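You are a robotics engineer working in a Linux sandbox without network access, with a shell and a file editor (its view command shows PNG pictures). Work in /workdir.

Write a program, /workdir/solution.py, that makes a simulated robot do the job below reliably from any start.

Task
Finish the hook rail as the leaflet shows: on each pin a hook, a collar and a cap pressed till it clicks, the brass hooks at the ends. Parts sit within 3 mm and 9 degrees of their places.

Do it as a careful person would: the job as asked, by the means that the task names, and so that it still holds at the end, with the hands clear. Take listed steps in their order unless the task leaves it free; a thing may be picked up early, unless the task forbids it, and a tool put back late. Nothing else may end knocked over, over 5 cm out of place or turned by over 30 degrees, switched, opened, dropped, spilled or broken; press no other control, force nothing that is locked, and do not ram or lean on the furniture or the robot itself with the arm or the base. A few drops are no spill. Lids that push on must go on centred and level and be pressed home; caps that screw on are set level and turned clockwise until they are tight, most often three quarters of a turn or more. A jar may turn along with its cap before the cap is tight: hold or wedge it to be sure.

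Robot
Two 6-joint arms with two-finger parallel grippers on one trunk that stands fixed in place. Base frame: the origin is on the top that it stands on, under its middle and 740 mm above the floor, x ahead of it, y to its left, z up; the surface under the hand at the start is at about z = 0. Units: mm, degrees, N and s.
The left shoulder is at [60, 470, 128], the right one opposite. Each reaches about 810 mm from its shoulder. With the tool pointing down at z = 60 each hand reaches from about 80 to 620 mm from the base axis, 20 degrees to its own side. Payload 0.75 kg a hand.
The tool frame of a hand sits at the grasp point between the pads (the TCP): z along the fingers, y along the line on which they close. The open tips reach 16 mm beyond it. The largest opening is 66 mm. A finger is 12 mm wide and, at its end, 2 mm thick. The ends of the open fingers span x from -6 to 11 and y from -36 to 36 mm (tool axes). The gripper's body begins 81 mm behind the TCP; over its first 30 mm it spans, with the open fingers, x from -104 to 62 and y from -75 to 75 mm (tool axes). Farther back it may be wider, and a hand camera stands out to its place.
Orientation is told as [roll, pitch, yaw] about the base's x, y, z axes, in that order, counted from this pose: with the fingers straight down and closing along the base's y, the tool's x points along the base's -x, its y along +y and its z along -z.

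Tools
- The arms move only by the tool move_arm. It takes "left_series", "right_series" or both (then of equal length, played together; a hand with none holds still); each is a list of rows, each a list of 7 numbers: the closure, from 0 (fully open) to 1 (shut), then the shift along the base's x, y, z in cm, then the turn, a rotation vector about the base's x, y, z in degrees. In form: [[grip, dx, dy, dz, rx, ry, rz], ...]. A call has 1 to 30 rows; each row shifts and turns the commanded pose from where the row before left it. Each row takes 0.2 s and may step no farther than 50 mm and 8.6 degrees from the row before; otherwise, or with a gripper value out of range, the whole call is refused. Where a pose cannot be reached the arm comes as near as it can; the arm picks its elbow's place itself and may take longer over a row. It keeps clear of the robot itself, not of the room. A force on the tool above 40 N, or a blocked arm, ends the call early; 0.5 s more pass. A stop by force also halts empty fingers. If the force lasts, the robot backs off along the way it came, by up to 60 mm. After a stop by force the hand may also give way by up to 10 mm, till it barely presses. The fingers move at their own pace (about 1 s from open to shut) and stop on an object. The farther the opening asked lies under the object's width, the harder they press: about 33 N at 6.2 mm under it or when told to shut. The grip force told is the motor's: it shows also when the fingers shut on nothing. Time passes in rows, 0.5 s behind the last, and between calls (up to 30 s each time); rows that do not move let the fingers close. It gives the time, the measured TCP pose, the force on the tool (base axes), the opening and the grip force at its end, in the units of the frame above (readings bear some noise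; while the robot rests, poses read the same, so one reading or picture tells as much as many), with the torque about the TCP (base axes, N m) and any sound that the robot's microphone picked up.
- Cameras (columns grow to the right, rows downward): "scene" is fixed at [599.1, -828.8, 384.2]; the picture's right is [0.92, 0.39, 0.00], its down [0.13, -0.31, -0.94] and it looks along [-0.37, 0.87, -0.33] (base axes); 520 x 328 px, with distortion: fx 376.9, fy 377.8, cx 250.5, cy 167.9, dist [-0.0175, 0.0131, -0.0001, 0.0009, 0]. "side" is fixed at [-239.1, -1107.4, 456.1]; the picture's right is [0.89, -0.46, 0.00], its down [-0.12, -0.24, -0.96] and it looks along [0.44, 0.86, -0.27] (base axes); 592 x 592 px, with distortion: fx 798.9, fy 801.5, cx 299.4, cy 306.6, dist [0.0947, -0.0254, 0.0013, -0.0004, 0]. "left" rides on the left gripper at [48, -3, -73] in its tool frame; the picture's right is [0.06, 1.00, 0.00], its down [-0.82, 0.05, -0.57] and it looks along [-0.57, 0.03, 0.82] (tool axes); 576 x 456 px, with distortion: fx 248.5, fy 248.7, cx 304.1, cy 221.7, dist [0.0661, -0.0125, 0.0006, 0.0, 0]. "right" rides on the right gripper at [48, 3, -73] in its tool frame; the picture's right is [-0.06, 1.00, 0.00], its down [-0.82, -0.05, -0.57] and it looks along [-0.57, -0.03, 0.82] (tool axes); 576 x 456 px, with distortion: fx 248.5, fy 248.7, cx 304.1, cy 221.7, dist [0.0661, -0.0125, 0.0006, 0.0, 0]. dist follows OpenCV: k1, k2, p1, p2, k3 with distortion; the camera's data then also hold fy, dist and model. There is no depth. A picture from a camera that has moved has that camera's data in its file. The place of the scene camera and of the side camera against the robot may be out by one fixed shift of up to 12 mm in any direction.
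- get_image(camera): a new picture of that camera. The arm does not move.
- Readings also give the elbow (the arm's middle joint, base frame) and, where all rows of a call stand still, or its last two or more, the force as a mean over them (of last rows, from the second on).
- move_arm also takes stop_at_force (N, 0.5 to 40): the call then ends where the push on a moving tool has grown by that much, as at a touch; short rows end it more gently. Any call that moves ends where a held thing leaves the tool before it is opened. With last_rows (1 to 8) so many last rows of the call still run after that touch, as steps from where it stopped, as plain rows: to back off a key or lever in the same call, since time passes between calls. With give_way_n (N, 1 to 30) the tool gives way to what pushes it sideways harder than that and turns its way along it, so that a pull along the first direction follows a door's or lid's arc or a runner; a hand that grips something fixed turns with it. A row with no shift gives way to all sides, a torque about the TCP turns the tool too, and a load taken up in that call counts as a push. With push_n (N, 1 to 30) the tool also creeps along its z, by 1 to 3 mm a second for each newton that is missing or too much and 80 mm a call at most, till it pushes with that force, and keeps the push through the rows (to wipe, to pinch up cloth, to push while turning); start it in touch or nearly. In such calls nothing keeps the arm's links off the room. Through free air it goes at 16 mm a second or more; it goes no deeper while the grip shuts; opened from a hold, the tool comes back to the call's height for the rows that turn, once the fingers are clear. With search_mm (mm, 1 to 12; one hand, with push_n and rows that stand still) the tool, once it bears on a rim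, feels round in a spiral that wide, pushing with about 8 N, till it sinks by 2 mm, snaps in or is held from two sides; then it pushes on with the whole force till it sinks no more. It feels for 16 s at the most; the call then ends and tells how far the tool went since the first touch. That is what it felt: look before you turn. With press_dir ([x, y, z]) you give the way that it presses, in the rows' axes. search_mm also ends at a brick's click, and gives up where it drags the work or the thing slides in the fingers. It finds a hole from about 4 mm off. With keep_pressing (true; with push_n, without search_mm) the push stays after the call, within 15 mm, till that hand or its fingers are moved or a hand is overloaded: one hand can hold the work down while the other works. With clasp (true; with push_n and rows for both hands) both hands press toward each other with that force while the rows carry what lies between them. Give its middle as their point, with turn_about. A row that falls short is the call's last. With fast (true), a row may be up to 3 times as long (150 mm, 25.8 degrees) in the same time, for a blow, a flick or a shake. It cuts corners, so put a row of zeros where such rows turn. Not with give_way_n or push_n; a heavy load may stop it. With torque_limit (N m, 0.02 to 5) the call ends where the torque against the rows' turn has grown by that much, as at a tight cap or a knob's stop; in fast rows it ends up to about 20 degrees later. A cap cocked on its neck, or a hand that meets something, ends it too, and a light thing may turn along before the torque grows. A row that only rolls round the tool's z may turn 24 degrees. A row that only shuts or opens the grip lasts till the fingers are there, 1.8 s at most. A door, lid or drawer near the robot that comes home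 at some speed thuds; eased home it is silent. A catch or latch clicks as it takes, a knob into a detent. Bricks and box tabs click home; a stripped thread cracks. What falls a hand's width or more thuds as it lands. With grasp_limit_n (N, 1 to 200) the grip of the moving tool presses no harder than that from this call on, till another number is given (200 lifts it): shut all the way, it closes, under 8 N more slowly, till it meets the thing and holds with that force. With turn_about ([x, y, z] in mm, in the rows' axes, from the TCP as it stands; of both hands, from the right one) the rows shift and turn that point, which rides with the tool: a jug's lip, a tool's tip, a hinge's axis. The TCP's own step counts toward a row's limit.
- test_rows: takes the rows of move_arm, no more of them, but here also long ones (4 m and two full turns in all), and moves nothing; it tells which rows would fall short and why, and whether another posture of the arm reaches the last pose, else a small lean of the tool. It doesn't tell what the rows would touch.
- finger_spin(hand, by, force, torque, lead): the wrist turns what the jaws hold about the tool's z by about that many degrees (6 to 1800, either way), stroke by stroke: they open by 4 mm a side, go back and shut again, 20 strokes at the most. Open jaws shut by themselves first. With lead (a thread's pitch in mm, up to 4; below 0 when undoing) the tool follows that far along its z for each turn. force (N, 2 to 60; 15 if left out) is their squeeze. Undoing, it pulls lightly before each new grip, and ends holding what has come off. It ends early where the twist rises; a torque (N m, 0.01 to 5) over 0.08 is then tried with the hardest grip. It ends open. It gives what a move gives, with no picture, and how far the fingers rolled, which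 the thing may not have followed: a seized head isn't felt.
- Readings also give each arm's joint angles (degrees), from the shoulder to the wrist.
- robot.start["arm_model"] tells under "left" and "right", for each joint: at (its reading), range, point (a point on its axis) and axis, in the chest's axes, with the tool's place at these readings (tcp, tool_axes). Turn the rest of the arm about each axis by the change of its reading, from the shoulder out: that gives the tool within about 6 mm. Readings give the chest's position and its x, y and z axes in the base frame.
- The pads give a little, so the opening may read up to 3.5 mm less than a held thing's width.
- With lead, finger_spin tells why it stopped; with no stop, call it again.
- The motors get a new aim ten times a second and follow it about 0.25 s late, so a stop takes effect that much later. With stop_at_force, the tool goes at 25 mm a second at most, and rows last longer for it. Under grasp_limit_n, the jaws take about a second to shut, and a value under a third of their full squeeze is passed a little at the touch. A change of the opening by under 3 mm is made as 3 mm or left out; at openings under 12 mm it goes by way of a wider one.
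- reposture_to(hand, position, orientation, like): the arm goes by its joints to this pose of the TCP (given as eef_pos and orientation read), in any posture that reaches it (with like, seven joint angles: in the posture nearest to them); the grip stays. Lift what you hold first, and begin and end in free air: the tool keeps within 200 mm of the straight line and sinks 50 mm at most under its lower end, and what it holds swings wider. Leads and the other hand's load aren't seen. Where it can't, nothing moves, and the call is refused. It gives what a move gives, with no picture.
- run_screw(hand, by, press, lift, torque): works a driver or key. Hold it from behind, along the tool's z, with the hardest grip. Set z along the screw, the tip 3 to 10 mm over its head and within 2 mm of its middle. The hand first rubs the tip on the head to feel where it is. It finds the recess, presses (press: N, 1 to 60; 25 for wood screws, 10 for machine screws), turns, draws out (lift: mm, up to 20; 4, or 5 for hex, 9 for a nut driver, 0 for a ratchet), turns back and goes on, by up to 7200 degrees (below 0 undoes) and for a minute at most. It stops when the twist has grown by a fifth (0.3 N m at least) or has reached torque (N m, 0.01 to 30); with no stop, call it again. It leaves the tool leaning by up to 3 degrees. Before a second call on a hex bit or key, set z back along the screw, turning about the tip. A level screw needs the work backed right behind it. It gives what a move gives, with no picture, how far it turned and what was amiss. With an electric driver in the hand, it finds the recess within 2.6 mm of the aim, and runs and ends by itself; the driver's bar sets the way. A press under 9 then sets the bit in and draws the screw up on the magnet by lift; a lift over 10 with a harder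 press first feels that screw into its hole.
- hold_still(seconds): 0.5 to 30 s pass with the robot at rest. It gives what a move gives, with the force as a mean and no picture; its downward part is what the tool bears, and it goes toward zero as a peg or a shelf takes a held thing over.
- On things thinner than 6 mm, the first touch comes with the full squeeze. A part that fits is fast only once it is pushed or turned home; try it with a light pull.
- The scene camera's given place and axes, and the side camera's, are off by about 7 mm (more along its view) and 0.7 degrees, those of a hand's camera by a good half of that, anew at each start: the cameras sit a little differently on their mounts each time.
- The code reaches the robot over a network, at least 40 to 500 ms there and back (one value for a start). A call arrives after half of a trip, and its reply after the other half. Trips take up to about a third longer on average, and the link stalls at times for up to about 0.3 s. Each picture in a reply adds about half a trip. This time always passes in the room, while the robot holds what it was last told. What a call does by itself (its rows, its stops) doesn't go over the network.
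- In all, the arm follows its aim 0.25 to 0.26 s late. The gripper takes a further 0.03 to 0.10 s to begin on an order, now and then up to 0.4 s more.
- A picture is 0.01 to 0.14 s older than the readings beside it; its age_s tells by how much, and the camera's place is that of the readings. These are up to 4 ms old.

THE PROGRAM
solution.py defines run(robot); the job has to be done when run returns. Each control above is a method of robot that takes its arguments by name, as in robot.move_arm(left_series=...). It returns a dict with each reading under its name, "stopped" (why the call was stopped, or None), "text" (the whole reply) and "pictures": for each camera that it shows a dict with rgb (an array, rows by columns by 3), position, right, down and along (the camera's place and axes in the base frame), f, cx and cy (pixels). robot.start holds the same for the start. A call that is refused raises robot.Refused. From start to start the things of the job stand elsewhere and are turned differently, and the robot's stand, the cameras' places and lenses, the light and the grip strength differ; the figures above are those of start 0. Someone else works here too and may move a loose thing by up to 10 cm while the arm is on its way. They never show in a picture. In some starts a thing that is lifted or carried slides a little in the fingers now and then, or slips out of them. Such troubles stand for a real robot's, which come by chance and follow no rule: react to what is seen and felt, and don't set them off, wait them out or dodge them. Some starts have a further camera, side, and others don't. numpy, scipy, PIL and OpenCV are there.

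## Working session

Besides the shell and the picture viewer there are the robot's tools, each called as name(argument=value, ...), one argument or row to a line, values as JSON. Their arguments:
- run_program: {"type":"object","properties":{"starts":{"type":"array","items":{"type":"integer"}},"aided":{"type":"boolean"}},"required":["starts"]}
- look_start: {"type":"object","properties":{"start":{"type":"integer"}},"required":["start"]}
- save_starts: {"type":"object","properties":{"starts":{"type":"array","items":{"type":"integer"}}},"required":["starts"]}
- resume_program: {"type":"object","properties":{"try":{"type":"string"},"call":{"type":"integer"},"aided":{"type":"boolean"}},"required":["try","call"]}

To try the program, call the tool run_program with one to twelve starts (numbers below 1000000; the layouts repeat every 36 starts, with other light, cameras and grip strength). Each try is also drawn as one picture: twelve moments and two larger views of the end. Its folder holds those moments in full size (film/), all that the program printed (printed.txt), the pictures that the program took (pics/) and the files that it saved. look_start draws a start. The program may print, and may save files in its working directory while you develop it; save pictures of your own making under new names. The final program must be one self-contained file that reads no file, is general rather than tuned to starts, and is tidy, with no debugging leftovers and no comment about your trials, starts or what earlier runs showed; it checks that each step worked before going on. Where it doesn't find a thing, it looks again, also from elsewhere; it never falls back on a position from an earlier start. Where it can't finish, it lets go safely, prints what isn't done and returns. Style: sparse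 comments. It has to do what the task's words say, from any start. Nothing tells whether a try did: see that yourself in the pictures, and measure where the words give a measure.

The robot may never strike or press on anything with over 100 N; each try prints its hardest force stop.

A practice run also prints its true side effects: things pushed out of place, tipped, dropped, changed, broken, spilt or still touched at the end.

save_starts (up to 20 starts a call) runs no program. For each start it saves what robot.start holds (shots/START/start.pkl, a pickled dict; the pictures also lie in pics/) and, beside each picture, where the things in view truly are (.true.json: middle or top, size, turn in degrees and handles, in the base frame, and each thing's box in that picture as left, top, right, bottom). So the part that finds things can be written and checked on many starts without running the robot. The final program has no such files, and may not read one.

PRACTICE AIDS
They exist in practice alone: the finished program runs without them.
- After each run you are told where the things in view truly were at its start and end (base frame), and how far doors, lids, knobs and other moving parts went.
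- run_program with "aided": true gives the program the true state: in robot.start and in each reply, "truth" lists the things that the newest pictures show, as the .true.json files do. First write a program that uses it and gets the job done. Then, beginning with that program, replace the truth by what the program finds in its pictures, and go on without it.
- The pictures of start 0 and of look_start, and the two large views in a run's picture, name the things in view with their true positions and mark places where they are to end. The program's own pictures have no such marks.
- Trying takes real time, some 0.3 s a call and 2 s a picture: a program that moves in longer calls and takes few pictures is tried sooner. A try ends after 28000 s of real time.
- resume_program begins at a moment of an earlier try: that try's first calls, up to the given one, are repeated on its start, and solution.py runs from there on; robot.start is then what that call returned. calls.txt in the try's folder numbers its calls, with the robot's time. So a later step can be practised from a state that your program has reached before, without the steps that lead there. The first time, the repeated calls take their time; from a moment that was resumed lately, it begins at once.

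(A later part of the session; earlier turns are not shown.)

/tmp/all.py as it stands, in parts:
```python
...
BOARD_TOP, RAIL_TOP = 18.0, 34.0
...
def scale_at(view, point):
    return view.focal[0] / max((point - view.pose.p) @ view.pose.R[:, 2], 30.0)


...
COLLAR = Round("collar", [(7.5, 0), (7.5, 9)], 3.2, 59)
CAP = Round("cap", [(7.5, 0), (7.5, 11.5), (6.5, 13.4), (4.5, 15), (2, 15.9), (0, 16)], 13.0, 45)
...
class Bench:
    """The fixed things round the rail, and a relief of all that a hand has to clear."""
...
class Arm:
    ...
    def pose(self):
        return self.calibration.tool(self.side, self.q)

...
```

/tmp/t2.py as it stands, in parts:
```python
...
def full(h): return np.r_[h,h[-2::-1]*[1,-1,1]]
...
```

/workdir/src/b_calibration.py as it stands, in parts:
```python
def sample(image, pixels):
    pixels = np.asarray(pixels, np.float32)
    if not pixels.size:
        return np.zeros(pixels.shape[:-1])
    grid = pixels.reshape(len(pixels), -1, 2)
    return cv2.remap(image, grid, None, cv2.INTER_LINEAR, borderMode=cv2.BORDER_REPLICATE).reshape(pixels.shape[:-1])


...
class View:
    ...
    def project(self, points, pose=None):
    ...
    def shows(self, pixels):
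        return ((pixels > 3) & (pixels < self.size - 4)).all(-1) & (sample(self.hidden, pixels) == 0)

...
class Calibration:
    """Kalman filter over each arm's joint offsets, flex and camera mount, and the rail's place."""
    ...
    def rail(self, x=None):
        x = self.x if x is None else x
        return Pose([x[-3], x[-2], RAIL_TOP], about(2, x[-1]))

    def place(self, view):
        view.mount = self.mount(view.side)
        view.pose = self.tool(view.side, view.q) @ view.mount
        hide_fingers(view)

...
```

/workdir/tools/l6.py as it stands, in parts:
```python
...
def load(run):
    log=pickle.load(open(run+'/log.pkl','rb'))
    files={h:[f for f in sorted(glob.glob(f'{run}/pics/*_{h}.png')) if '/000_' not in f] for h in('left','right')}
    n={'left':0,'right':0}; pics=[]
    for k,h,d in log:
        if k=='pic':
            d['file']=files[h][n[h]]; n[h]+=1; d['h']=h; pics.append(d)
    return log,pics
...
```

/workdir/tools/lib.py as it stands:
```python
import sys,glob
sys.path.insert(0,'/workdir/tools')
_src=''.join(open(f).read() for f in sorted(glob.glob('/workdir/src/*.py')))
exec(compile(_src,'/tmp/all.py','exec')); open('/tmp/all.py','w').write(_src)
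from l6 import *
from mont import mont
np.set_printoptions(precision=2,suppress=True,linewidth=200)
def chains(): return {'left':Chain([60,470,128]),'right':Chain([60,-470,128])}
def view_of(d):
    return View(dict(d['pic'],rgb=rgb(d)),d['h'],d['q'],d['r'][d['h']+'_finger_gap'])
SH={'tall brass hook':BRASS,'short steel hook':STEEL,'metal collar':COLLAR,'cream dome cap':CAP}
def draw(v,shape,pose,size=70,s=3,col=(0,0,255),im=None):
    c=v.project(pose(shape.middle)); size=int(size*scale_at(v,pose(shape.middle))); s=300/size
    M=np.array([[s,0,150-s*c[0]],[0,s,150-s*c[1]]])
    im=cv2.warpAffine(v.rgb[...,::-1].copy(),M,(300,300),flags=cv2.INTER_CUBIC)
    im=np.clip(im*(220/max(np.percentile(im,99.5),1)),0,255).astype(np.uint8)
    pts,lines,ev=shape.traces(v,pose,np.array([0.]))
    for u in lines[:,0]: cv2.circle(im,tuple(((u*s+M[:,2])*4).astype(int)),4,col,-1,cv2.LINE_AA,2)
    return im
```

```bash
cd /workdir; cat src/e_bench.py src/f_arm.py; cat /tmp/s1.py
```

```text
class Part:
    def __init__(self, shape, pose, score=1.0):
        self.shape, self.pose, self.score = shape, pose, score
        self.failures = 0

    @property
    def middle(self):
        return self.pose(self.shape.middle)

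    @property
    def points(self):
        return self.pose(self.shape.points)


class Bench:
    """The fixed things round the rail, and a relief of all that a hand has to clear."""
    BLOCKS = ((-170, 150, 440, BOARD_TOP), (-38, 38, 120, 30.0), (-26, 26, 206, RAIL_TOP + 1))
    LEAFLET, WALL = (170.0, 210.0, 0.55, 275.0), 375.0
    CORNER, CELL = np.array([-380.0, -760.0]), 2.0

    def __init__(self, rail, shoulders):
        self.frame = rail.shifted([0, 0, -RAIL_TOP])
        grid = np.stack(np.meshgrid(np.arange(400), np.arange(760), indexing="ij"), -1) * self.CELL + self.CORNER
        x, y = grid[..., 0], grid[..., 1]
        self.cells = self.frame(np.dstack([grid, np.zeros_like(x)]))
        foot, half, slope, top = self.LEAFLET
        self.fixed = np.maximum(self.floor(self.cells), np.clip((x - foot) / slope + 4, 0, top) * (np.abs(y) < half))
        self.fixed[x > self.WALL] = 900
        for shoulder in shoulders:
            self.fixed[np.linalg.norm((self.cells - shoulder)[..., :2], axis=-1) < 105] = 200
        self.open = (self.fixed < 40) & (self.fixed <= self.floor(self.cells)) & (y < 600) & (x > -330)
        self.cloth = np.zeros(x.shape)

    def floor(self, points, grown=0.0):
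        local = self.frame.inv()(points)
        x, y, z = local[..., 0], np.abs(local[..., 1]), np.zeros(local.shape[:-1])
        for near, far, half, top in self.BLOCKS:
            z = np.where((x > near - grown) & (x < far + grown) & (y < half + grown), top, z)
        return z

    def index(self, points):
        cells = np.round((self.frame.inv()(points)[..., :2] - self.CORNER) / self.CELL).astype(int)
        return tuple(np.moveaxis(np.clip(cells, 0, np.array(self.fixed.shape) - 1), -1, 0))

    def relief(self, parts):
        heights = self.fixed.astype(np.float32)
        depth = ndi.distance_transform_edt(ndi.binary_opening(self.cloth > 0, iterations=4)) * self.CELL
        heights = np.maximum(heights, np.clip(depth - 6, 0, 45).astype(np.float32))
        for part in parts:
            np.maximum.at(heights, self.index(part.points), part.points[:, 2] + part.shape.skin)
        return heights

    def bare(self, view):
        """Where the picture shows open bench top from not too flat an angle; also notes the cloth."""
        width, height = view.size
        pixels = np.stack(np.meshgrid(np.arange(0, width, 4), np.arange(0, height, 4)), -1) + 1.5
        points, top = view.on_level(pixels, 12.0), view.pose.p[2]
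        seen = np.linalg.norm((points - view.pose.p)[..., :2], axis=-1) < 1.25 * top
        seen &= self.open[self.index(points)]
        for level in np.arange(40, top - 40, 30.0):
            seen &= self.fixed[self.index(view.on_level(pixels, level))] < level
        wood = seen & view.shows(pixels)
        red = sample(cv2.morphologyEx(blur(view.red, 1.5), cv2.MORPH_CLOSE, disc(int(6500 / top) | 1)), pixels)
        on_board = np.isclose(self.floor(points), BOARD_TOP)
        green = red < np.percentile((red - 0.06 * on_board)[wood], 60) - 0.065 if wood.any() else wood
        green = ndi.binary_opening(green & (self.floor(points, 10) == 0), iterations=2)
        near = np.linalg.norm((self.cells - view.pose.p)[..., :2], axis=-1) < top
        at = view.project(self.cells[near] + 12 * UP)[:, None].reshape(1, -1, 2)
        votes = ndi.map_coordinates(wood * (2.0 * green - 1), (at[0].T[::-1] - 1.5) / 4, order=0)
        self.cloth[near] += votes
        return cv2.resize((seen & ~green).astype(np.uint8), (width, height)) & (view.hidden == 0)

    def settle(self, shape, R, middle):
        """The pose in which the shape, turned so, rests with its middle over that place."""
        points = (shape.points - shape.middle) @ R.T + middle
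        lift = (self.floor(points, -4.0) - points[:, 2]).max() + shape.skin
        return Pose(middle + lift * UP - R @ shape.middle, R)


def stains(view):
    """Maps of what is paler and of what is yellower than the wood round it; 1 is clearly so."""
    if "stains" not in view.maps:
        size = disc(int(7500 / view.pose.p[2]) | 1)
        view.maps["stains"] = [cv2.morphologyEx(blur(image, 0.8), cv2.MORPH_TOPHAT, size) / level
                               for image, level in ((-view.warm, 0.07), (view.yellow, 0.09))]
    return view.maps["stains"]


def guesses(bench, shape, view, pixel, radius, rotations, count):
    """The resting poses near a pixel that fit the picture best."""
    anchor = view.on_level(pixel, 20.0)
    scale = scale_at(view, anchor)
    steps = np.arange(-radius, radius + 0.1, 1.3) * scale
    shifts = np.stack(np.meshgrid(steps, steps), -1).reshape(-1, 2)
    level, found = bench.floor(anchor), []
    for R in rotations:
        height = shape.skin - ((shape.points - shape.middle) @ R[2]).min()
        pose = Pose(view.on_level(pixel, level + height) - R @ shape.middle, R)
        evidence = shape.traces(view, pose, np.zeros(1), shifts)[2]
        scores = np.clip(evidence, 0, 1).sum(0) / max(len(evidence), 25)
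        found.append((scores.max(), R, pixel + shifts[scores.argmax()], height))
    poses = []
    for _, R, centre, height in sorted(found, key=lambda guess: -guess[0]):
        for level in {0.0, BOARD_TOP, float(bench.floor(view.on_level(centre, RAIL_TOP + height)))}:
            middle = view.on_level(centre, level + height)
            for _ in range(3):
                middle = view.on_level(centre, bench.settle(shape, R, middle)(shape.middle)[2])
            pose = Pose(middle - R @ shape.middle, R)
            axes = np.s_[:, 2:] if isinstance(shape, Round) else np.s_[:, :]
            if all(np.linalg.norm(other(shape.middle) - middle) > 6 or np.abs(other.R - R)[axes].max() > 0.45
                   for other in poses):
                poses.append(pose)
        if len(poses) >= count:
            break
    return poses


def explained(shape, view, pose):
    """The share of the stain round a part that the part accounts for."""
    inner, outer = np.zeros((2, *view.light.shape), np.uint8)
    shape.paint(inner, view, pose, 1, 1.5)
    shape.paint(outer, view, pose, 1, 7.0)
    stain = np.clip(stains(view)[shape is BRASS][outer > view.hidden] - 0.7, 0, 1)
    return stain[inner[outer > view.hidden] > 0].sum() / (stain.sum() + 3)


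def rate(calibration, shape, views, pose, loose=False):
    """The part as it appears in the last view, scored by how well the views bear it out."""
    spread = np.r_[4, 4, 4, 0.25, 0.25, 0.25] if loose else np.r_[4, 4, 0.4, 0.02, 0.02, 0.2]
    poses, shares, protest = align(shape, views, pose, calibration.apparent(views, pose(shape.middle), spread))
    shares *= [0.4 + 0.6 * explained(shape, view, seen) for view, seen in zip(views, poses)]
    return Part(shape, poses[-1], shares.mean() - 0.004 * protest - 0.08 * loose)


def spot_parts(calibration, bench, view, ignored):
    """All parts that one picture shows, apart from the ignored ones."""
    free, found = bench.bare(view), []
    for part in ignored:
        part.shape.paint(free, view, part.pose, 0, 4.0)
    for stain, shapes in zip(stains(view), ((STEEL, COLLAR, CAP), (BRASS,))):
        mask = free & (stain > 1)
        for _ in range(12):
            labels, count = ndi.label(cv2.dilate(mask, disc(int(1200 / view.pose.p[2]) | 1)))
            if not count:
                break
            blob = labels == np.bincount(labels[mask > 0]).argmax()
            pixels = np.argwhere(blob & (mask > 0))[:, ::-1]
            pixel = (pixels.min(0) + pixels.max(0)) / 2
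            scale = scale_at(view, view.on_level(pixel, 20.0))
            area, extent = len(pixels) / scale ** 2, np.ptp(pixels, axis=0).max() / scale
            if area < 25:
                break
            parts = [rate(calibration, shape, [view], pose) for shape in shapes if extent < 110
                     for pose in guesses(bench, shape, view, pixel,
                                         22 if isinstance(shape, Hook) else max(6, extent / 2), shape.resting, 3)]
            best = max(parts, key=lambda part: part.score, default=None)
            if best and best.score > 0.25:
                found.append(best)
                best.shape.paint(mask, view, best.pose, 0, 5.0)
            if mask[blob].sum() > 0.8 * len(pixels):
                mask[blob] = 0
    return found


class Slack:
    """Learns how far each joint's aim has to lead the joint against sag and friction.
    Per joint: sag, friction, friction under load, and local changes of sag and friction;
    then the offset between the aim as reckoned here and the robot's own."""
    PRIOR = np.radians([[0, 0.15, 0], [-0.13, 0.5, 0.08], [-0.11, 0.3, 0.08],
                        [0, 0.22, 0], [0, 0.2, 0], [0, 0.18, 0]])
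    SPREAD = np.radians([[0, 0.06, 0], [0.03, 0.12, 0.02], [0.05, 0.15, 0.02],
                         [0, 0.06, 0], [0, 0.06, 0], [0, 0.06, 0]])
    LOCAL = np.radians([[0.12, 0.05], [0.2, 0.1], [0.22, 0.12], [0.12, 0.05], [0.15, 0.05], [0.15, 0.05]])
    OFFSET = np.r_[1.5, 1.5, 4.0, np.radians([1.0, 1.0, 0.3])]

    def __init__(self, chain):
        self.chain = chain
        self.x = np.r_[self.PRIOR.ravel(), np.zeros(18)]
        self.P = np.diag(np.r_[self.SPREAD.ravel(), self.LOCAL.ravel(), self.OFFSET] ** 2)

    def terms(self, q, way):
        g, H = self.chain.weights(q), np.zeros((6, 36))
        for j in range(6):
            H[j, 3 * j:3 * j + 3] = g[j], way[j], way[j] * abs(g[j])
            H[j, 18 + 2 * j:20 + 2 * j] = 1, way[j]
        H[:, 30:] = np.linalg.pinv(self.chain.jacobian(q))
        H[:, 33:] = H[:, 33:] @ self.chain.forward(q).R
        return H

    def lead(self, q, way):
        return self.terms(q, way) @ self.x

    def forget(self, travel):
        keep = np.ones(36)
        keep[18:30] = np.repeat(np.exp(-0.03 - np.degrees(travel + 0.3 * travel.max()) / 12), 2)
        self.x *= keep
        self.P *= np.outer(keep, keep)
        self.P[18:30, 18:30] += np.diag((1 - keep[18:30] ** 2) * self.LOCAL.ravel() ** 2)

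    def learn(self, q, way, lead, noise):
        H = self.terms(q, way)
        for j in np.flatnonzero(way):
            spread = H[j] @ self.P @ H[j] + noise[j] ** 2
            miss = lead[j] - H[j] @ self.x
            gain = self.P @ H[j] / max(spread, miss ** 2 / 9)
            self.x += gain * miss
            self.P -= np.outer(gain, H[j] @ self.P)


class Arm:
    OPEN = 66.0

    def __init__(self, robot, side, calibration):
        self.robot, self.side, self.calibration = robot, side, calibration
        self.chain = calibration.chains[side]
        self.slack = Slack(self.chain)
        self.closure = 0.0
        self.take(robot.start)
        self.aim = self.read.shifted([0, 0, 8])

    def take(self, reply):
        R = Rotation.from_euler("xyz", reply[self.side + "_orientation"], degrees=True).as_matrix()
        self.read = Pose(reply[self.side + "_eef_pos"], R @ DOWN)
        self.q = self.chain.inverse(self.read)
        self.gap = reply[self.side + "_finger_gap"]
        self.reply = reply

    @property
    def pose(self):
        return self.calibration.tool(self.side, self.q)

    def joints(self, pose):
        return self.calibration.joints(self.side, pose)

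    def look(self):
        view = View(self.robot.get_image(camera=self.side)["pictures"][self.side], self.side, self.q, self.gap)
        self.calibration.place(view)
        return view

    def play(self, aims, **options):
        rows = []
        for aim in aims:
            step = aim.minus(self.aim)
            n = int(max(np.linalg.norm(step[:3]) / 48, np.degrees(np.linalg.norm(step[3:])) / 8.3)) + 1
            rows += [[self.closure, *(step[:3] / n / 10), *np.degrees(step[3:] / n)]] * n
            self.aim = aim
        for batch in np.array_split(rows, (len(rows) + 29) // 30):
            self.take(self.robot.move_arm(**{self.side + "_series": batch.tolist()}, **options))
            if self.reply["stopped"]:
                print("STOP", self.reply["text"])

    def follow(self, path, free=True):
        """Runs through the joint angles, then eases the aims back so that the joints stay put."""
        self.slack.forget(np.abs(np.diff([self.q, *path], axis=0)).sum(0))
        aims, last, way, pace = [], self.q, np.zeros(6), np.zeros(6)
        for q in path:
            moving = np.abs(q - last) > np.radians(0.02)
            way, pace = np.where(moving, np.sign(q - last), way), np.abs(q - last)
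            last = np.where(moving, q, last)
            lead = self.slack.lead(q, way)
            aims.append(self.chain.forward(q + lead))
        self.play(aims + aims[-1:] * 2 + [self.chain.forward(q + self.slack.lead(q, 0 * way))])
        if free:
            self.slack.learn(self.q, way, q + lead - self.q, np.radians(0.05) + 0.02 * pace)

    def line(self, q0, q1, step):
        a, b = self.chain.forward(q0), self.chain.forward(q1)
        swing = max(np.abs(q1 - q0)[3:].max(), np.linalg.norm(b.minus(a)[3:]))
        n = int(max(np.linalg.norm(b.p - a.p) / step, np.degrees(swing) / 7.5)) + 1
        path = []
        for t in np.arange(1, n + 1) / n:
            mixed = q0 + t * (q1 - q0)
            q = self.chain.inverse(Pose(a.p + t * (b.p - a.p), self.chain.forward(mixed).R))
            path.append(q if self.chain.margin(q) > -2 and abs(q[5] - mixed[5]) < 1 else mixed)
        return path

    def go(self, *poses, step=35.0, free=True):
        path = [self.q]
        for pose in poses:
            path += self.line(path[-1], self.joints(pose), step)
        self.follow(path[1:], free)

    def ease(self, goal, point=(0, 0, 0), joints=(1, 3, 4, 5), step=4.0, free=True):
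        """Brings a point of the tool to its place in the goal with few joints, for less stick-slip."""
        q, joints = self.q.copy(), list(joints)
        weights = np.r_[1, 1, float(1 in joints), 5, 5, 50]
        for _ in range(3):
            tool = self.calibration.tool(self.side, q)
            J = self.chain.jacobian(q + self.calibration.bias(self.side, q))
            J[:3] += np.cross(J[3:].T, tool.R @ point).T
            miss = np.r_[goal(point) - tool(point), goal.minus(tool)[3:]]
            q[joints] += np.linalg.lstsq(J[:, joints] * weights[:, None], miss * weights, rcond=None)[0]
        if np.abs(q - self.q)[5] < np.radians(0.3):
            q[5] = self.q[5]
        n = int(np.linalg.norm(goal(point) - self.pose(point)) / step) + 1
        self.follow([self.q + (q - self.q) * t / n for t in range(1, n + 1)], free)

    def trim(self, goal, point=(0, 0, 0), within=0.3, height=1.0):
        for _ in range(5):
            miss = goal(point) - self.pose(point)
            lean = np.degrees(np.linalg.norm(goal.minus(self.pose)[3:]))
            if lean > 2.0 or np.hypot(*miss[:2]) > 5:
                self.go(goal, step=8)
            elif abs(miss[2]) > height:
                self.ease(goal, point)
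            elif np.hypot(*miss[:2]) > within:
                self.ease(goal, point, (3, 4, 5))
            else:
                break

    def grip(self, gap):
        self.closure = 1 - gap / self.OPEN
        self.play([self.aim] * 2)
import sys; sys.path.insert(0,'/workdir/tools')
from lib import *
import time
CAL=pickle.load(open('/tmp/cal.pkl','rb')); rows=[]; ims=[]
def pins(cal):
    class Pin(Round):
        pass
    sh=Round('pin',[(2.5,0),(2.5,21)],0,0); st=Round('stud',[(2.5,0),(2.5,6)],0,0)
    return [Part(s,cal.rail()@Pose([*p[:2],0])) for s,L in((sh,PINS),(st,STUDS)) for p in L]
for s in sys.argv[1:]:
    run=f'runs/006_start{s}'
    log,pics=load('/workdir/'+run); cal=Calibration(chains()); cal.x,cal.P=CAL[run]
    bench=Bench(cal.rail(),[c.shoulder for c in cal.chains.values()])
    rt=np.array([t for d in pics for t in d['truth'] if 'rail' in t['name']][0]['centre']); rt[2]=RAIL_TOP
    t0=time.time(); allT={}; hit={}
    for i,d in enumerate(pics):
        if d['tag']!='survey': continue
        v=view_of(d); cal.place(v)
        T=[t for t in d['truth'] if t['name'] in SH]
        for t in T: allT[tuple(t['centre'])]=t
        for part in spot_parts(cal,bench,v,pins(cal)):
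            m=cal.rail().inv()(part.middle)+rt
            t=min(T,key=lambda t:np.linalg.norm(t['centre']-m)) if T else None; e=np.linalg.norm((t['centre']-m)[:2]) if t else 99
            tilt=np.degrees(np.arccos(np.clip(part.pose.R[2,2],-1,1)))
            ok=e<15 and SH[t['name']] is part.shape
            dt=min(abs(tilt-t['tilt']),abs(180-tilt-t['tilt']) if part.shape is COLLAR else 999) if ok else 0
            if ok: hit.setdefault(tuple(t['centre']),[]).append(f'{part.score:.2f}'+('t' if dt>20 else '')+('e' if e>6 else ''))
            else: print('  FP',s,i,part.shape.name,m.round(),int(tilt),round(part.score,2),t['name'] if e<20 else '')
            if not ok or dt>20: ims.append((draw(v,part.shape,part.pose)[::2,::2],f'{s}/{i} {part.shape.name[:5]} {part.score:.2f}'))
    print(s,round(time.time()-t0),'s',' | '.join(f"{t['name'].split()[1][:3]}{'*' if t['tilt'] not in(0,180) or c[2]<21 else ''} {' '.join(hit.get(c,['MISS',str(c)]))}" for c,t in allT.items()))
if ims: cv2.imwrite('/tmp/m.png',mont([a for a,b in ims[:60]],10,[b for a,b in ims]))
```

```bash
cd /workdir; cat tools/lib.py tools/dev.py tools/fake.py tools/l6.py tools/mont.py; cat /tmp/dry.py; echo ------; cat /tmp/exp1.py; echo -----; cat /tmp/exp3.py
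```

```text
import sys,glob
sys.path.insert(0,'/workdir/tools')
_src=''.join(open(f).read() for f in sorted(glob.glob('/workdir/src/*.py')))
exec(compile(_src,'/tmp/all.py','exec')); open('/tmp/all.py','w').write(_src)
from l6 import *
from mont import mont
np.set_printoptions(precision=2,suppress=True,linewidth=200)
def chains(): return {'left':Chain([60,470,128]),'right':Chain([60,-470,128])}
def view_of(d):
    return View(dict(d['pic'],rgb=rgb(d)),d['h'],d['q'],d['r'][d['h']+'_finger_gap'])
SH={'tall brass hook':BRASS,'short steel hook':STEEL,'metal collar':COLLAR,'cream dome cap':CAP}
def draw(v,shape,pose,size=70,s=3,col=(0,0,255),im=None):
    c=v.project(pose(shape.middle)); size=int(size*scale_at(v,pose(shape.middle))); s=300/size
    M=np.array([[s,0,150-s*c[0]],[0,s,150-s*c[1]]])
    im=cv2.warpAffine(v.rgb[...,::-1].copy(),M,(300,300),flags=cv2.INTER_CUBIC)
    im=np.clip(im*(220/max(np.percentile(im,99.5),1)),0,255).astype(np.uint8)
    pts,lines,ev=shape.traces(v,pose,np.array([0.]))
    for u in lines[:,0]: cv2.circle(im,tuple(((u*s+M[:,2])*4).astype(int)),4,col,-1,cv2.LINE_AA,2)
    return im


import pickle as _pickle
LOG = []
def _slim(r): return {k: v for k, v in r.items() if k not in ('pictures',)}
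_follow, _look, _play = Arm.follow, Arm.look, Arm.play
def _f(self, path, free=True):
    q0 = self.q; _follow(self, path, free)
    LOG.append(('move', self.side, dict(q0=q0, path=np.array(path), q=self.q, free=free, aim=(self.aim.p, self.aim.R), x=self.slack.x.copy(), r=_slim(self.reply))))
def _l(self):
    r = self.robot.get_image(camera=self.side); p = dict(r['pictures'][self.side])
    view = View(p, self.side, self.q, self.gap); self.calibration.place(view); del p['rgb']
    view.truth = r.get('truth'); view.n = sum(k == 'pic' for k, _, _ in LOG)
    LOG.append(('pic', self.side, dict(pic=p, q=self.q, r=_slim(self.reply), truth=view.truth, x=self.calibration.x.copy(), P=self.calibration.P.copy())))
    return view
Arm.follow, Arm.look = _f, _l
np.set_printoptions(precision=2, suppress=True, linewidth=200)
_run = run
def run(robot):
    try: _run(robot)
    finally: _pickle.dump(LOG, open('log.pkl', 'wb'))
import pickle,sys,json,glob,numpy as np
sys.path.insert(0,'/workdir/tools'); sys.path.insert(0,'/workdir')
import kin
from scipy.spatial.transform import Rotation as Rot
class Fake:
    def __init__(s,i):
        s.start=pickle.load(open(f'/workdir/shots/{i}/start.pkl','rb')); seen={}
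        for f in glob.glob(f'/workdir/shots/{i}/pics/*.true.json'):
            for t in json.load(open(f))['things']: seen[(t['name'],tuple(t['centre']))]=t
        s.start['truth']=list(seen.values()); s.P={h:list(kin.pose(s.start,h)) for h in('left','right')}; s.t=0; s.n=0; s.low=1e9
    def rep(s):
        r=dict(s.start); r['time_s']=s.t
        for h in s.P: r[h+'_eef_pos']=list(s.P[h][0]); r[h+'_orientation']=list(Rot.from_matrix(s.P[h][1]@kin.R0).as_euler('xyz',degrees=True))
        return r
    def move_arm(s,**k):
        for h in s.P:
            rows=k.get(h+'_series',[]); assert len(rows)<=30
            for r in rows:
                assert np.linalg.norm(r[1:4])<=5 and np.linalg.norm(r[4:])<=8.6
                s.P[h]=[s.P[h][0]+np.array(r[1:4])*10,Rot.from_rotvec(r[4:],degrees=True).as_matrix()@s.P[h][1]]; s.t+=0.2; s.low=min(s.low,s.P[h][0][2])
        s.t+=0.5
        return s.rep()
    def get_image(s,camera): s.n+=1; return s.rep()
import sys; sys.path.insert(0,'/workdir/tools'); sys.path.insert(0,'/workdir/src')
import pickle, glob, cv2, numpy as np
def load(run):
    log=pickle.load(open(run+'/log.pkl','rb'))
    files={h:[f for f in sorted(glob.glob(f'{run}/pics/*_{h}.png')) if '/000_' not in f] for h in('left','right')}
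    n={'left':0,'right':0}; pics=[]
    for k,h,d in log:
        if k=='pic':
            d['file']=files[h][n[h]]; n[h]+=1; d['h']=h; pics.append(d)
    return log,pics
def rgb(d): return cv2.imread(d['file'])[...,::-1].copy()
import cv2, numpy as np, sys
def mont(ims,cols,labels=None,s=1,crop=None):
    out=[]
    for k,im in enumerate(ims):
        if isinstance(im,str):
            lab=im.split('/')[-1][:-4]; im=cv2.imread(im)
        else: lab=str(k)
        if labels: lab=str(labels[k])
        if crop: im=im[crop[1]:crop[3],crop[0]:crop[2]]
        if s!=1: im=cv2.resize(im,None,fx=s,fy=s,interpolation=cv2.INTER_CUBIC if s>1 else cv2.INTER_AREA)
        im=im.copy()
        cv2.putText(im,lab,(3,14),0,0.5,(0,255,255),1)
        out.append(im)
    h=max(i.shape[0] for i in out); w=max(i.shape[1] for i in out)
    out=[cv2.copyMakeBorder(i,0,h-i.shape[0],0,w-i.shape[1],0) for i in out]
    while len(out)%cols: out.append(np.zeros_like(out[0]))
    return np.vstack([np.hstack(out[k:k+cols]) for k in range(0,len(out),cols)])
import sys; sys.path.insert(0,'/workdir/tools')
from fake import Fake
g={}
exec(compile(open('/workdir/solution.py').read(),'/workdir/solution.py','exec'),g)
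f=Fake(int(sys.argv[1])); g['run'](f); print(f.t,f.n,f.low)
------


def run(robot):
    cal = Calibration({h: Chain(np.add(robot.start["arm_model"][h]["point"][1], [0, 0, 128])) for h in ("left", "right")})
    arms = {h: Arm(robot, h, cal) for h in cal.chains}
    T = robot.start['truth']
    rail = np.array([t for t in T if 'rail' in t['name']][0]['centre']); cal.x[-3:-1] = rail[:2]
    def say(a, tag, goal=None, point=(0, 0, 0)):
        r = a.reply
        print(tag, 't', r['time_s'], 'p', a.pose.p, 'err', None if goal is None else a.pose(point) - goal(point), 'rot', None if goal is None else np.degrees(a.pose.minus(goal)[3:]),
              'F', r[a.side + '_contact_force'], 'gap', a.gap, r[a.side + '_grip_force'], [v for k, v in r.items() if 'sound' in k])
    def tell(v, name, near):
        L = [t for t in v.truth if t['name'] == name]
        if L: t = min(L, key=lambda t: np.linalg.norm(np.array(t['centre']) - near)); print('    truth', v.n, t['centre'], t['yaw'], t['tilt'], t['foot_top_z'])
    def calibrate(a, sg):
        end = sg * max(sg * rail[1] + 160, 40); mid = sg * max(sg * rail[1] + 80, 30)
        for k, (p, yaw, gap) in enumerate((([10, end, 200], 0, 66), ([20, mid, 105], 0, 66), ([-10, end, 115], -70, 46), ([-20, end, 100], -180, 33), ([-5, mid, 105], -180, 16))):
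            a.closure = 1 - gap / 66
            a.go(hand_down([rail[0] + p[0], p[1], p[2]], np.radians(sg * yaw)))
            v = a.look(); print('cal', len(sight_rail(cal, v, np.r_[PINS, STUDS])), k > 2 and sight_fingers(cal, v))
    def pick(a, shape, name, t, grasp, yaw):
        R = about(2, np.radians(t['yaw'] + 90) if 'hook' in name else yaw + np.pi)
        P = Pose(np.r_[t['centre'][:2], t['foot_top_z'][0]] - R @ np.r_[shape.middle[:2], 0], R)
        hold = Pose(grasp, np.diag([1., -1, -1]))
        a.closure = 1 - 36 / 66
        G = P @ hold
        a.go(Pose([*a.pose.p[:2], 130], a.pose.R), Pose([*G.p[:2], 130], G.R), Pose([*G.p[:2], 110], G.R))
        v1 = a.look()
        best = max((align(shape, [v1], P.shifted([dx, dy, 0]), cal.apparent([v1], P.p, np.r_[5, 5, .3, .01, .01, .05])) for dx in (-9, -3, 3, 9) for dy in (-5, 0, 5)), key=lambda b: b[1][0])
        P = best[0][0]; print('seen', v1.n, P.p, best[1:])
        P = Pose([*P.p[:2], t['foot_top_z'][0]], about(2, np.arctan2(P.R[1, 0], P.R[0, 0])))
        G = P @ hold
        a.go(G.shifted([0, 0, 22])); say(a, 'hover', G.shifted([0, 0, 22]))
        v2 = a.look()
        ps, sh, pr = align(shape, [v1, v2], P, cal.apparent([v1, v2], P.p, np.r_[5, 5, .3, .01, .01, .05])); P = ps[1]; print('seen', v2.n, P.p, sh, pr)
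        P = Pose(P.p, about(2, np.arctan2(P.R[1, 0], P.R[0, 0])))
        G = P @ hold
        a.go(G.shifted([0, 0, 6]), step=10); say(a, 'low', G.shifted([0, 0, 6]))
        a.ease(G); say(a, 'down', G)
        a.trim(G, within=0.7); say(a, 'trim', G)
        a.grip(0); say(a, 'shut', G)
        held = a.pose.inv() @ P
        v = a.look(); tell(v, name, P.p)
        a.go(G.shifted([0, 0, 25]), step=10); say(a, 'lift', G.shifted([0, 0, 25]))
        return inhand(a, shape, name, held)[0]
    def inhand(a, shape, name, held):
        v = a.look(); tell(v, name, a.pose.p); world = v.pose; v.pose = v.mount
        ps, sh, pr = align(shape, [v], held, np.diag(np.r_[1.5, 1.5, 0.7, 0.03, 0.05, 0.03] ** 2)); v.pose = world
        print('in hand', v.n, held.p, '->', ps[0].p, np.degrees(ps[0].minus(held)[3:]), sh, pr)
        return ps[0], v
    def place(a, shape, name, held, k, seat, marks):
        def goal(z):
            R = cal.rail().R
            if 'hook' in name: return Pose(cal.rail()([*PINS[k, :2], z]), R) @ held.inv()
            R = R @ np.diag([1., -1, -1]); return Pose(cal.rail()([*PINS[k, :2], z]) - R @ held.p, R)
        G = goal(32)
        a.go(Pose([*a.pose.p[:2], 130], a.pose.R), Pose([*G.p[:2], 130], G.R), G); say(a, 'over', G, held.p)
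        held, v = inhand(a, shape, name, held)
        print('marks', sight_rail(cal, v, marks), v.pose.minus(cal.tool(a.side, v.q) @ v.mount)[:3])
        a.go(goal(24), step=8); say(a, 'near', goal(24), held.p)
        a.trim(goal(23), held.p); say(a, 'trim', goal(23), held.p)
        v = a.look(); tell(v, name, a.pose.p)
        a.ease(goal(14), held.p, free=False); say(a, 'enter', goal(14), held.p)
        v = a.look(); tell(v, name, a.pose.p)
        if a.pose(held.p)[2] - goal(14)(held.p)[2] > 3:
            a.ease(goal(4), held.p, free=False); say(a, 'harder', goal(14), held.p)
        a.go(goal(seat - 2), step=4, free=False); say(a, 'seat', goal(seat), held.p)
        v = a.look(); tell(v, name, a.pose.p)
        if shape is CAP:
            for n in (8, 15, 25):
                a.play([a.aim] * 8, push_n=n); say(a, 'push', goal(seat), held.p); print(a.reply['text'])
                v = a.look(); tell(v, name, a.pose.p)
        a.grip(30); say(a, 'open', goal(seat), held.p)
        a.go(goal(seat + 30), step=10); say(a, 'up', goal(seat + 30), held.p)
        v = a.look(); tell(v, name, a.pose.p)
        a.go(Pose([*a.pose.p[:2], 130], a.pose.R))
    L, R = arms['left'], arms['right']
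    R.go(hand_down([260, -400, 230])); calibrate(L, 1)
    hooks = [t for t in T if t['name'] == 'tall brass hook']
    steel = [t for t in T if t['name'] == 'short steel hook' and t['tilt'] == 0 and t['centre'][0] < 500]
    held = pick(L, BRASS, 'tall brass hook', min(hooks, key=lambda t: t['centre'][1]), [-36, 0, 18.5], 0)
    place(L, BRASS, 'tall brass hook', held, 4, 0, np.r_[PINS[:4], STUDS[:4]])
    held = pick(L, STEEL, 'short steel hook', steel[0], [-36, 0, 18.5], 0)
    place(L, STEEL, 'short steel hook', held, 3, 0, np.r_[PINS[:3], STUDS[:3]])
    L.go(hand_down([260, 400, 230])); calibrate(R, -1)
    near = lambda name: min([t for t in T if t['name'] == name and t['centre'][2] > 18], key=lambda t: np.hypot(t['centre'][0] - 350, t['centre'][1] + 250))
    held = pick(R, COLLAR, 'metal collar', near('metal collar'), [-3.25, 0, 18], np.radians(120))
    place(R, COLLAR, 'metal collar', held, 0, 0, np.r_[PINS[1:3], STUDS[1:3]])
    held = pick(R, CAP, 'cream dome cap', near('cream dome cap'), [-3.25, 0, 19], np.radians(120))
    place(R, CAP, 'cream dome cap', held, 0, 12, np.r_[PINS[1:3], STUDS[1:3]])
-----


def run(robot):
    cal = Calibration({h: Chain(np.add(robot.start["arm_model"][h]["point"][1], [0, 0, 128])) for h in ("left", "right")})
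    arms = {h: Arm(robot, h, cal) for h in cal.chains}
    T = robot.start['truth']
    rail = np.array([t for t in T if 'rail' in t['name']][0]['centre']); cal.x[-3:-1] = rail[:2]
    def say(a, tag, goal=None, point=(0, 0, 0)):
        r = a.reply
        print(tag, 't', r['time_s'], 'p', a.pose.p, 'err', None if goal is None else a.pose(point) - goal(point), 'rot', None if goal is None else np.degrees(a.pose.minus(goal)[3:]),
              'F', r[a.side + '_contact_force'], 'gap', a.gap, r[a.side + '_grip_force'], [v for k, v in r.items() if 'sound' in k])
    def tell(v, name, near):
        L = [t for t in v.truth if t['name'] == name]
        if L: t = min(L, key=lambda t: np.linalg.norm(np.array(t['centre']) - near)); print('    truth', v.n, t['centre'], t['yaw'], t['tilt'], t['foot_top_z'])
    def calibrate(a, sg):
        end = sg * max(sg * rail[1] + 160, 40); mid = sg * max(sg * rail[1] + 80, 30)
        for k, (p, yaw, gap) in enumerate((([10, end, 200], 0, 66), ([20, mid, 105], 0, 66), ([-10, end, 115], -70, 46), ([-20, end, 100], -180, 33), ([-5, mid, 105], -180, 16))):
            a.closure = 1 - gap / 66
            a.go(hand_down([rail[0] + p[0], p[1], p[2]], np.radians(sg * yaw)))
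            v = a.look(); print('cal', len(sight_rail(cal, v, np.r_[PINS, STUDS])), k > 2 and sight_fingers(cal, v))
    def pick(a, shape, name, t, grasp, yaw):
        R = about(2, np.radians(t['yaw'] + 90) if 'hook' in name else yaw + np.pi)
        P = Pose(np.r_[t['centre'][:2], t['foot_top_z'][0]] - R @ np.r_[shape.middle[:2], 0], R)
        hold = Pose(grasp, np.diag([1., -1, -1]))
        a.closure = 1 - 36 / 66
        G = P @ hold
        a.go(Pose([*a.pose.p[:2], 130], a.pose.R), Pose([*G.p[:2], 130], G.R), Pose([*G.p[:2], 110], G.R))
        v1 = a.look()
        best = max((align(shape, [v1], P.shifted([dx, dy, 0]), cal.apparent([v1], P.p, np.r_[5, 5, .3, .01, .01, .05])) for dx in (-9, -3, 3, 9) for dy in (-5, 0, 5)), key=lambda b: b[1][0])
        P = best[0][0]; print('seen', v1.n, P.p, best[1:])
        P = Pose([*P.p[:2], t['foot_top_z'][0]], about(2, np.arctan2(P.R[1, 0], P.R[0, 0])))
        G = P @ hold
        a.go(G.shifted([0, 0, 22])); say(a, 'hover', G.shifted([0, 0, 22]))
        v2 = a.look()
        ps, sh, pr = align(shape, [v1, v2], P, cal.apparent([v1, v2], P.p, np.r_[5, 5, .3, .01, .01, .05])); P = ps[1]; print('seen', v2.n, P.p, sh, pr)
        P = Pose(P.p, about(2, np.arctan2(P.R[1, 0], P.R[0, 0])))
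        G = P @ hold
        a.go(G.shifted([0, 0, 6]), step=10); say(a, 'low', G.shifted([0, 0, 6]))
        a.ease(G); say(a, 'down', G)
        a.trim(G, within=0.7); say(a, 'trim', G)
        a.grip(0); say(a, 'shut', G)
        held = a.pose.inv() @ P
        v = a.look(); tell(v, name, P.p)
        a.go(G.shifted([0, 0, 25]), step=10); say(a, 'lift', G.shifted([0, 0, 25]))
        return inhand(a, shape, name, held)[0]
    def inhand(a, shape, name, held):
        v = a.look(); tell(v, name, a.pose.p); world = v.pose; v.pose = v.mount
        ps, sh, pr = align(shape, [v], held, np.diag(np.r_[1.5, 1.5, 0.7, 0.03, 0.05, 0.03] ** 2)); v.pose = world
        print('in hand', v.n, held.p, '->', ps[0].p, np.degrees(ps[0].minus(held)[3:]), sh, pr)
        return ps[0], v
    rng = np.random.default_rng(int(rail[1]) + 500)
    def trials(a, shape, name, held, k, marks, n):
        def goal(z, off=(0, 0)):
            R = cal.rail().R
            if 'hook' in name: return Pose(cal.rail()([*(PINS[k, :2] + off), z]), R) @ held.inv()
            R = R @ np.diag([1., -1, -1]); return Pose(cal.rail()([*(PINS[k, :2] + off), z]) - R @ held.p, R)
        err = lambda: a.pose(held.p) - goal(0)(held.p)
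        G = goal(32)
        a.go(Pose([*a.pose.p[:2], 130], a.pose.R), Pose([*G.p[:2], 130], G.R), G)
        for i in range(n):
            if i % 4 == 0:
                held, v = inhand(a, shape, name, held)
                cal.P[-3:, -3:] += np.diag([0.5, 0.5, 0.003]) ** 2
                sight_rail(cal, v, marks); print('rail', cal.x[-3:])
            ang = rng.uniform(0, 6.3); off = rng.uniform(0, 1.5) * np.array([np.cos(ang), np.sin(ang)])
            a.go(goal(23, off), step=5); e0 = err()
            q = a.q.copy(); J = a.chain.jacobian(q); J[:3] += np.cross(J[3:].T, a.pose.R @ held.p).T
            d = np.eye(6)[1] * (17.0 - e0[2]) / J[2, 1]
            a.follow([q + d / 2, q + d], False); e1 = err(); F1 = a.reply[a.side + '_contact_force']
            ws = []
            for r in (0.8, 1.4, 2.0, 2.6):
                if err()[2] < 18.8: break
                path = []
                for t in np.arange(11) * 2 * np.pi / 10:
                    p = q + d; p[3:5] += np.linalg.solve(J[:2, 3:5], r * np.array([np.cos(t), np.sin(t)]) - e1[:2]); path.append(p)
                a.follow(path, False); ws.append(err().round(1).tolist())
            print('TRY', name[:5], 'hover', e0, 'sunk', e1, F1, 'wig', ws)
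            a.go(Pose(a.pose.p + [0, 0, 12], a.pose.R), step=5, free=False)
            a.go(goal(32), step=5)
        a.go(Pose([*a.pose.p[:2], 130], a.pose.R))
    L, R = arms['left'], arms['right']
    L.go(hand_down([260, 400, 230])); calibrate(R, -1)
    near = lambda name: min([t for t in T if t['name'] == name and t['centre'][2] > 18], key=lambda t: np.hypot(t['centre'][0] - 350, t['centre'][1] + 250))
    for shape, name, z in ((COLLAR, 'metal collar', 18), (CAP, 'cream dome cap', 19)):
        t = near(name)
        held = pick(R, shape, name, t, [-3.25, 0, z], np.radians(120)); home = R.pose
        trials(R, shape, name, held, 0, np.r_[PINS[1:3], STUDS[1:3]], 16)
        R.go(Pose([*home.p[:2], 130], home.R), home); R.go(home.shifted([0, 0, -25]), step=8, free=False); R.grip(36); R.go(home)
```

View /workdir/start0/pics/000_scene.png

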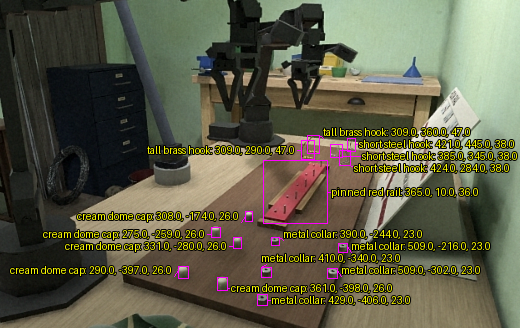

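```bash
cd /workdir; python /tmp/s1.py 3 | tail -32
```

```text
  FP 3 9 cap [312. 415.  26.] 90 0.27 tall brass hook
  FP 3 9 steel hook [311. 341.  37.] 0 0.27 tall brass hook
  FP 3 10 collar [545. 455.   7.] 90 0.3 short steel hook
  FP 3 10 collar [520. 430.   7.] 90 0.26 
  FP 3 10 cap [611. 262.   7.] 90 0.42 
  FP 3 11 cap [543. 435.   8.] 89 0.36 short steel hook
  FP 3 11 collar [545. 453.   4.] 0 0.3 short steel hook
  FP 3 12 cap [461. 516.   8.] 89 0.58 
  FP 3 26 cap [332. -53.  37.] 89 0.46 
  FP 3 26 collar [332. -16.  38.] 89 0.36 
  FP 3 26 collar [332. -29.  38.] 89 0.32 
  FP 3 26 collar [346.  45.  42.] 89 0.26 
  FP 3 27 collar [ 340. -144.   41.] 89 0.46 
  FP 3 27 collar [ 380. -145.   43.] 90 0.43 
  FP 3 27 cap [ 269. -463.    8.] 90 0.49 
  FP 3 27 cap [ 366. -144.   42.] 89 0.32 
  FP 3 27 collar [ 371. -227.   25.] 89 0.8 cream dome cap
  FP 3 27 collar [ 394. -511.    8.] 90 0.51 
  FP 3 27 collar [ 366. -473.    8.] 89 0.34 
  FP 3 27 collar [333. -56.  38.] 90 0.63 
  FP 3 28 cap [ 358. -146.   42.] 90 0.43 
  FP 3 28 collar [ 327. -254.   26.] 90 0.77 cream dome cap
  FP 3 28 collar [ 371. -224.   25.] 90 0.65 cream dome cap
  FP 3 28 cap [ 369. -150.   42.] 89 0.31 
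  FP 3 28 cap [ 285. -458.    8.] 90 0.32 
  FP 3 28 collar [ 399. -615.    7.] 90 0.35 
  FP 3 28 collar [ 373. -485.    8.] 90 0.35 
  FP 3 28 collar [ 391. -526.    8.] 90 0.58 
  FP 3 29 cap [ 439. -534.    8.] 89 0.31 
  FP 3 30 cap [ 466. -260.   26.] 0 0.99 metal collar
  FP 3 30 cap [ 713. -143.    7.] 90 0.49 
3 80 s bra 0.91 0.72 0.90 | col* 0.87 0.88 0.88 0.91 | ste 0.42 0.58 0.60 | col 0.84 0.83 0.86 | ste* 0.41te | col* 0.75 0.66 0.75 | ste 0.64 0.59 | col 0.85 0.83 | bra 0.70 0.95 0.89 | col 0.82t 0.84 | dom 0.90t | dom 0.93 0.89 | dom 0.92t 0.87 0.92 | dom 0.92 | dom 0.91t 0.93 0.67
```

View /tmp/m.png

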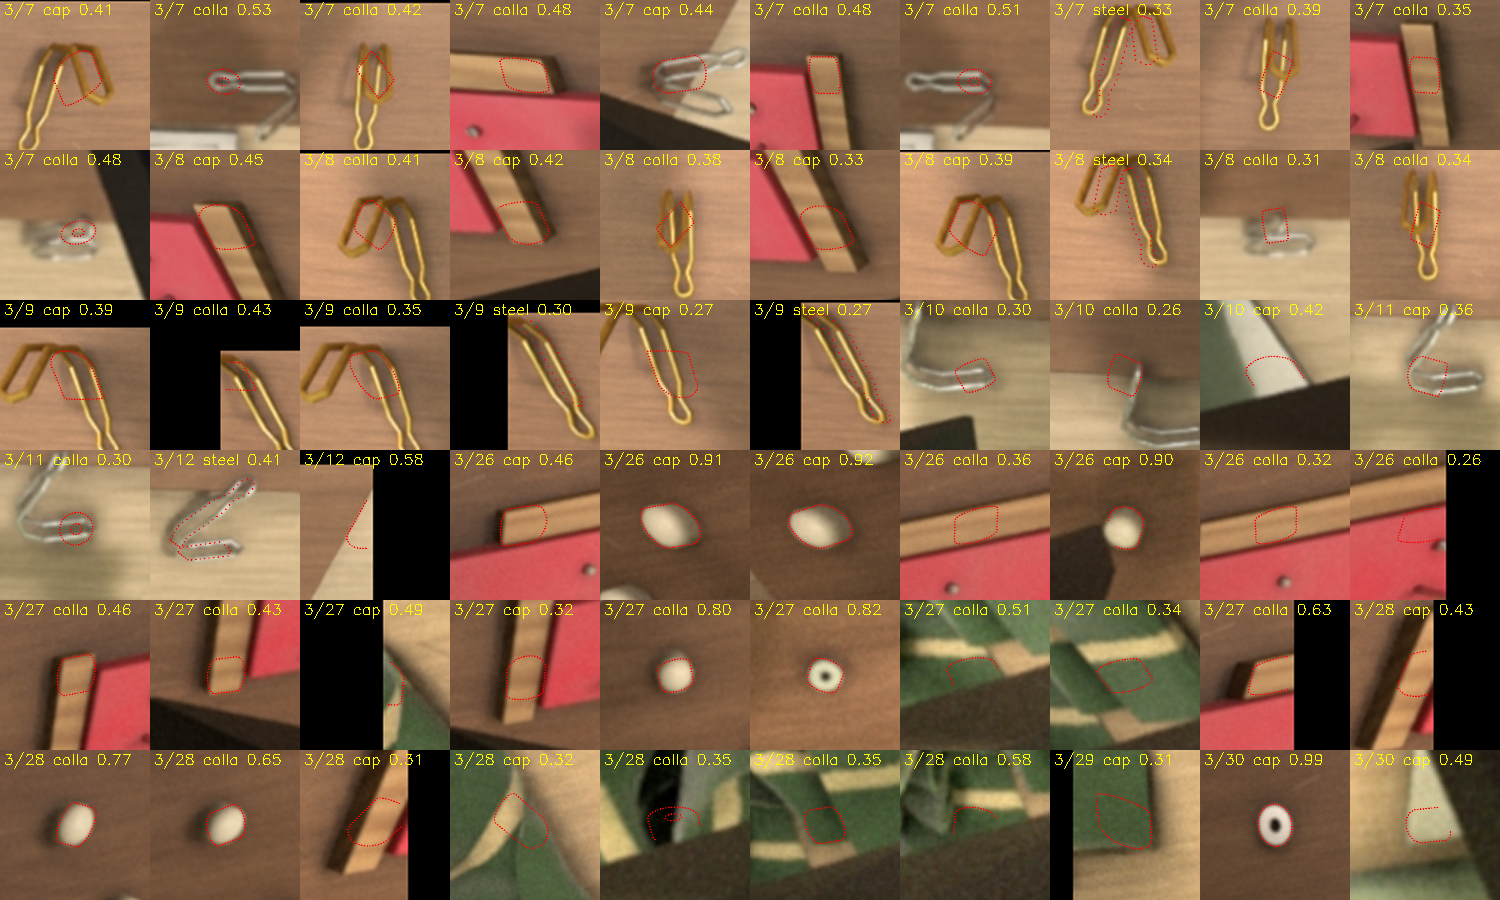

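```bash
cd /workdir; cat > /tmp/s2.py <<'EOF'
import sys; sys.path.insert(0,'/workdir/tools')
from lib import *
CAL=pickle.load(open('/tmp/cal.pkl','rb'))
# colour statistics of true rounds, jig, board, table, cloth per camera
for s in (3,5,6,9,18,30,35,19,26,22):
    run=f'runs/006_start{s}'
    log,pics=load('/workdir/'+run); cal=Calibration(chains()); cal.x,cal.P=CAL[run]
    bench=Bench(cal.rail(),[c.shoulder for c in cal.chains.values()])
    rt=np.array([t for d in pics for t in d['truth'] if 'rail' in t['name']][0]['centre']); rt[2]=RAIL_TOP
    acc={}
    for i,d in enumerate(pics):
        if d['tag']!='survey' or d['h']!='right': continue
        v=view_of(d); cal.place(v)
        def col(P):
            px=v.project(P); ok=v.shows(px)&(np.linalg.norm((P-v.pose.p)[:,:2],axis=1)<v.pose.p[2])
            if ok.sum()<3: return None
            return [np.median(sample(m,px[ok][None])) for m in (v.red,v.yellow,v.bright)]
        g=np.stack(np.meshgrid(np.arange(-160,140,10.),np.arange(-430,-220,10.),[-16.]),-1).reshape(-1,3)
        b=col(cal.rail()(g))
        if b is None: continue
        def add(k,c):
            if c is not None: acc.setdefault(k,[]).append(np.subtract(c,b))
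        acc.setdefault('board',[]).append(b)
        add('jig',col(cal.rail()(np.c_[np.full(20,-31.),np.linspace(-110,110,20),np.full(20,-4.)])))
        add('tab',col(cal.rail()(np.stack(np.meshgrid(np.arange(-240,-190,10.),np.arange(-330,-100,10.),[-34.]),-1).reshape(-1,3))))
        for t in d['truth']:
            if SH.get(t['name']) in (COLLAR,CAP):
                c=cal.rail()(np.array(t['centre'])-rt)
                px=v.project(c)
                if not v.shows(px[None])[0] or np.linalg.norm((c-v.pose.p)[:2])>v.pose.p[2]: continue
                r=int(12*scale_at(v,c)); x,y=px.astype(int); box=np.s_[max(y-r,0):y+r,max(x-r,0):x+r]
                w=v.warm[box]; m=w<np.percentile(w,15)
                add(t['name'][:5]+('*' if t['tilt'] not in (0,180) else ''),[np.median(q[box][m]) for q in (v.red,v.yellow,v.bright)])
    print(s,' '.join(f"{k} {np.round(np.median(a,0),2).tolist()}" for k,a in sorted(acc.items())).replace(', ',' '))
EOF
python /tmp/s2.py
```

```text
3 board [0.15000000596046448 0.15000000596046448 4.389999866485596] cream [-0.10000000149011612 -0.05999999865889549 0.8999999761581421] jig [-0.009999999776482582 0.009999999776482582 0.6499999761581421] metal [-0.12999999523162842 -0.07000000029802322 0.5899999737739563] metal* [-0.11999999731779099 -0.05999999865889549 0.46000000834465027]
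5 board [0.12999999523162842 0.11999999731779099 4.590000152587891] cream [-0.10999999940395355 -0.07000000029802322 0.8600000143051147] jig [-0.009999999776482582 0.009999999776482582 0.5400000214576721] metal [-0.12999999523162842 -0.07000000029802322 0.5799999833106995]
6 board [0.10999999940395355 0.12999999523162842 4.460000038146973] cream [-0.10000000149011612 -0.05999999865889549 0.9200000166893005] jig [-0.009999999776482582 0.0 0.6499999761581421] metal [-0.12999999523162842 -0.05999999865889549 0.5699999928474426] metal* [-0.10999999940395355 -0.07000000029802322 0.5899999737739563]
9 board [0.11999999731779099 0.11999999731779099 4.610000133514404] cream [-0.10000000149011612 -0.07000000029802322 0.8700000047683716] cream* [-0.10999999940395355 -0.05000000074505806 0.6100000143051147] jig [-0.009999999776482582 0.009999999776482582 0.5699999928474426] metal [-0.12999999523162842 -0.07000000029802322 0.5199999809265137] metal* [-0.11999999731779099 -0.05000000074505806 0.41999998688697815]
18 board [0.11999999731779099 0.14000000059604645 4.559999942779541] cream [-0.10999999940395355 -0.07999999821186066 0.8999999761581421] cream* [-0.10000000149011612 -0.05999999865889549 0.7400000095367432] jig [-0.009999999776482582 0.009999999776482582 0.5699999928474426] metal [-0.14000000059604645 -0.07000000029802322 0.5699999928474426] metal* [-0.12999999523162842 -0.05999999865889549 0.5]
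30 board [0.10999999940395355 0.11999999731779099 4.389999866485596] cream [-0.10000000149011612 -0.05999999865889549 0.9300000071525574] cream* [-0.10000000149011612 -0.05000000074505806 0.7200000286102295] jig [-0.009999999776482582 0.009999999776482582 0.6700000166893005] metal [-0.12999999523162842 -0.05999999865889549 0.5099999904632568]
35 board [0.10999999940395355 0.11999999731779099 4.579999923706055] cream [-0.10000000149011612 -0.05999999865889549 0.8199999928474426] jig [-0.009999999776482582 0.019999999552965164 0.5400000214576721] metal [-0.12999999523162842 -0.07000000029802322 0.5400000214576721] metal* [-0.11999999731779099 -0.05999999865889549 0.3799999952316284]
19 board [0.10000000149011612 0.11999999731779099 4.510000228881836] cream [-0.10000000149011612 -0.07000000029802322 0.8799999952316284] jig [-0.009999999776482582 0.0 0.6600000262260437] metal [-0.14000000059604645 -0.07000000029802322 0.5] metal* [-0.11999999731779099 -0.05000000074505806 0.44999998807907104]
26 board [0.10000000149011612 0.11999999731779099 4.489999771118164] cream [-0.10000000149011612 -0.05999999865889549 0.8500000238418579] jig [-0.009999999776482582 0.019999999552965164 0.5400000214576721] metal [-0.12999999523162842 -0.07000000029802322 0.550000011920929]
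22 board [0.10999999940395355 0.09000000357627869 4.619999885559082] cream [-0.10000000149011612 -0.05999999865889549 0.8399999737739563] jig [-0.009999999776482582 0.009999999776482582 0.6100000143051147] metal [-0.12999999523162842 -0.07000000029802322 0.4699999988079071]
```

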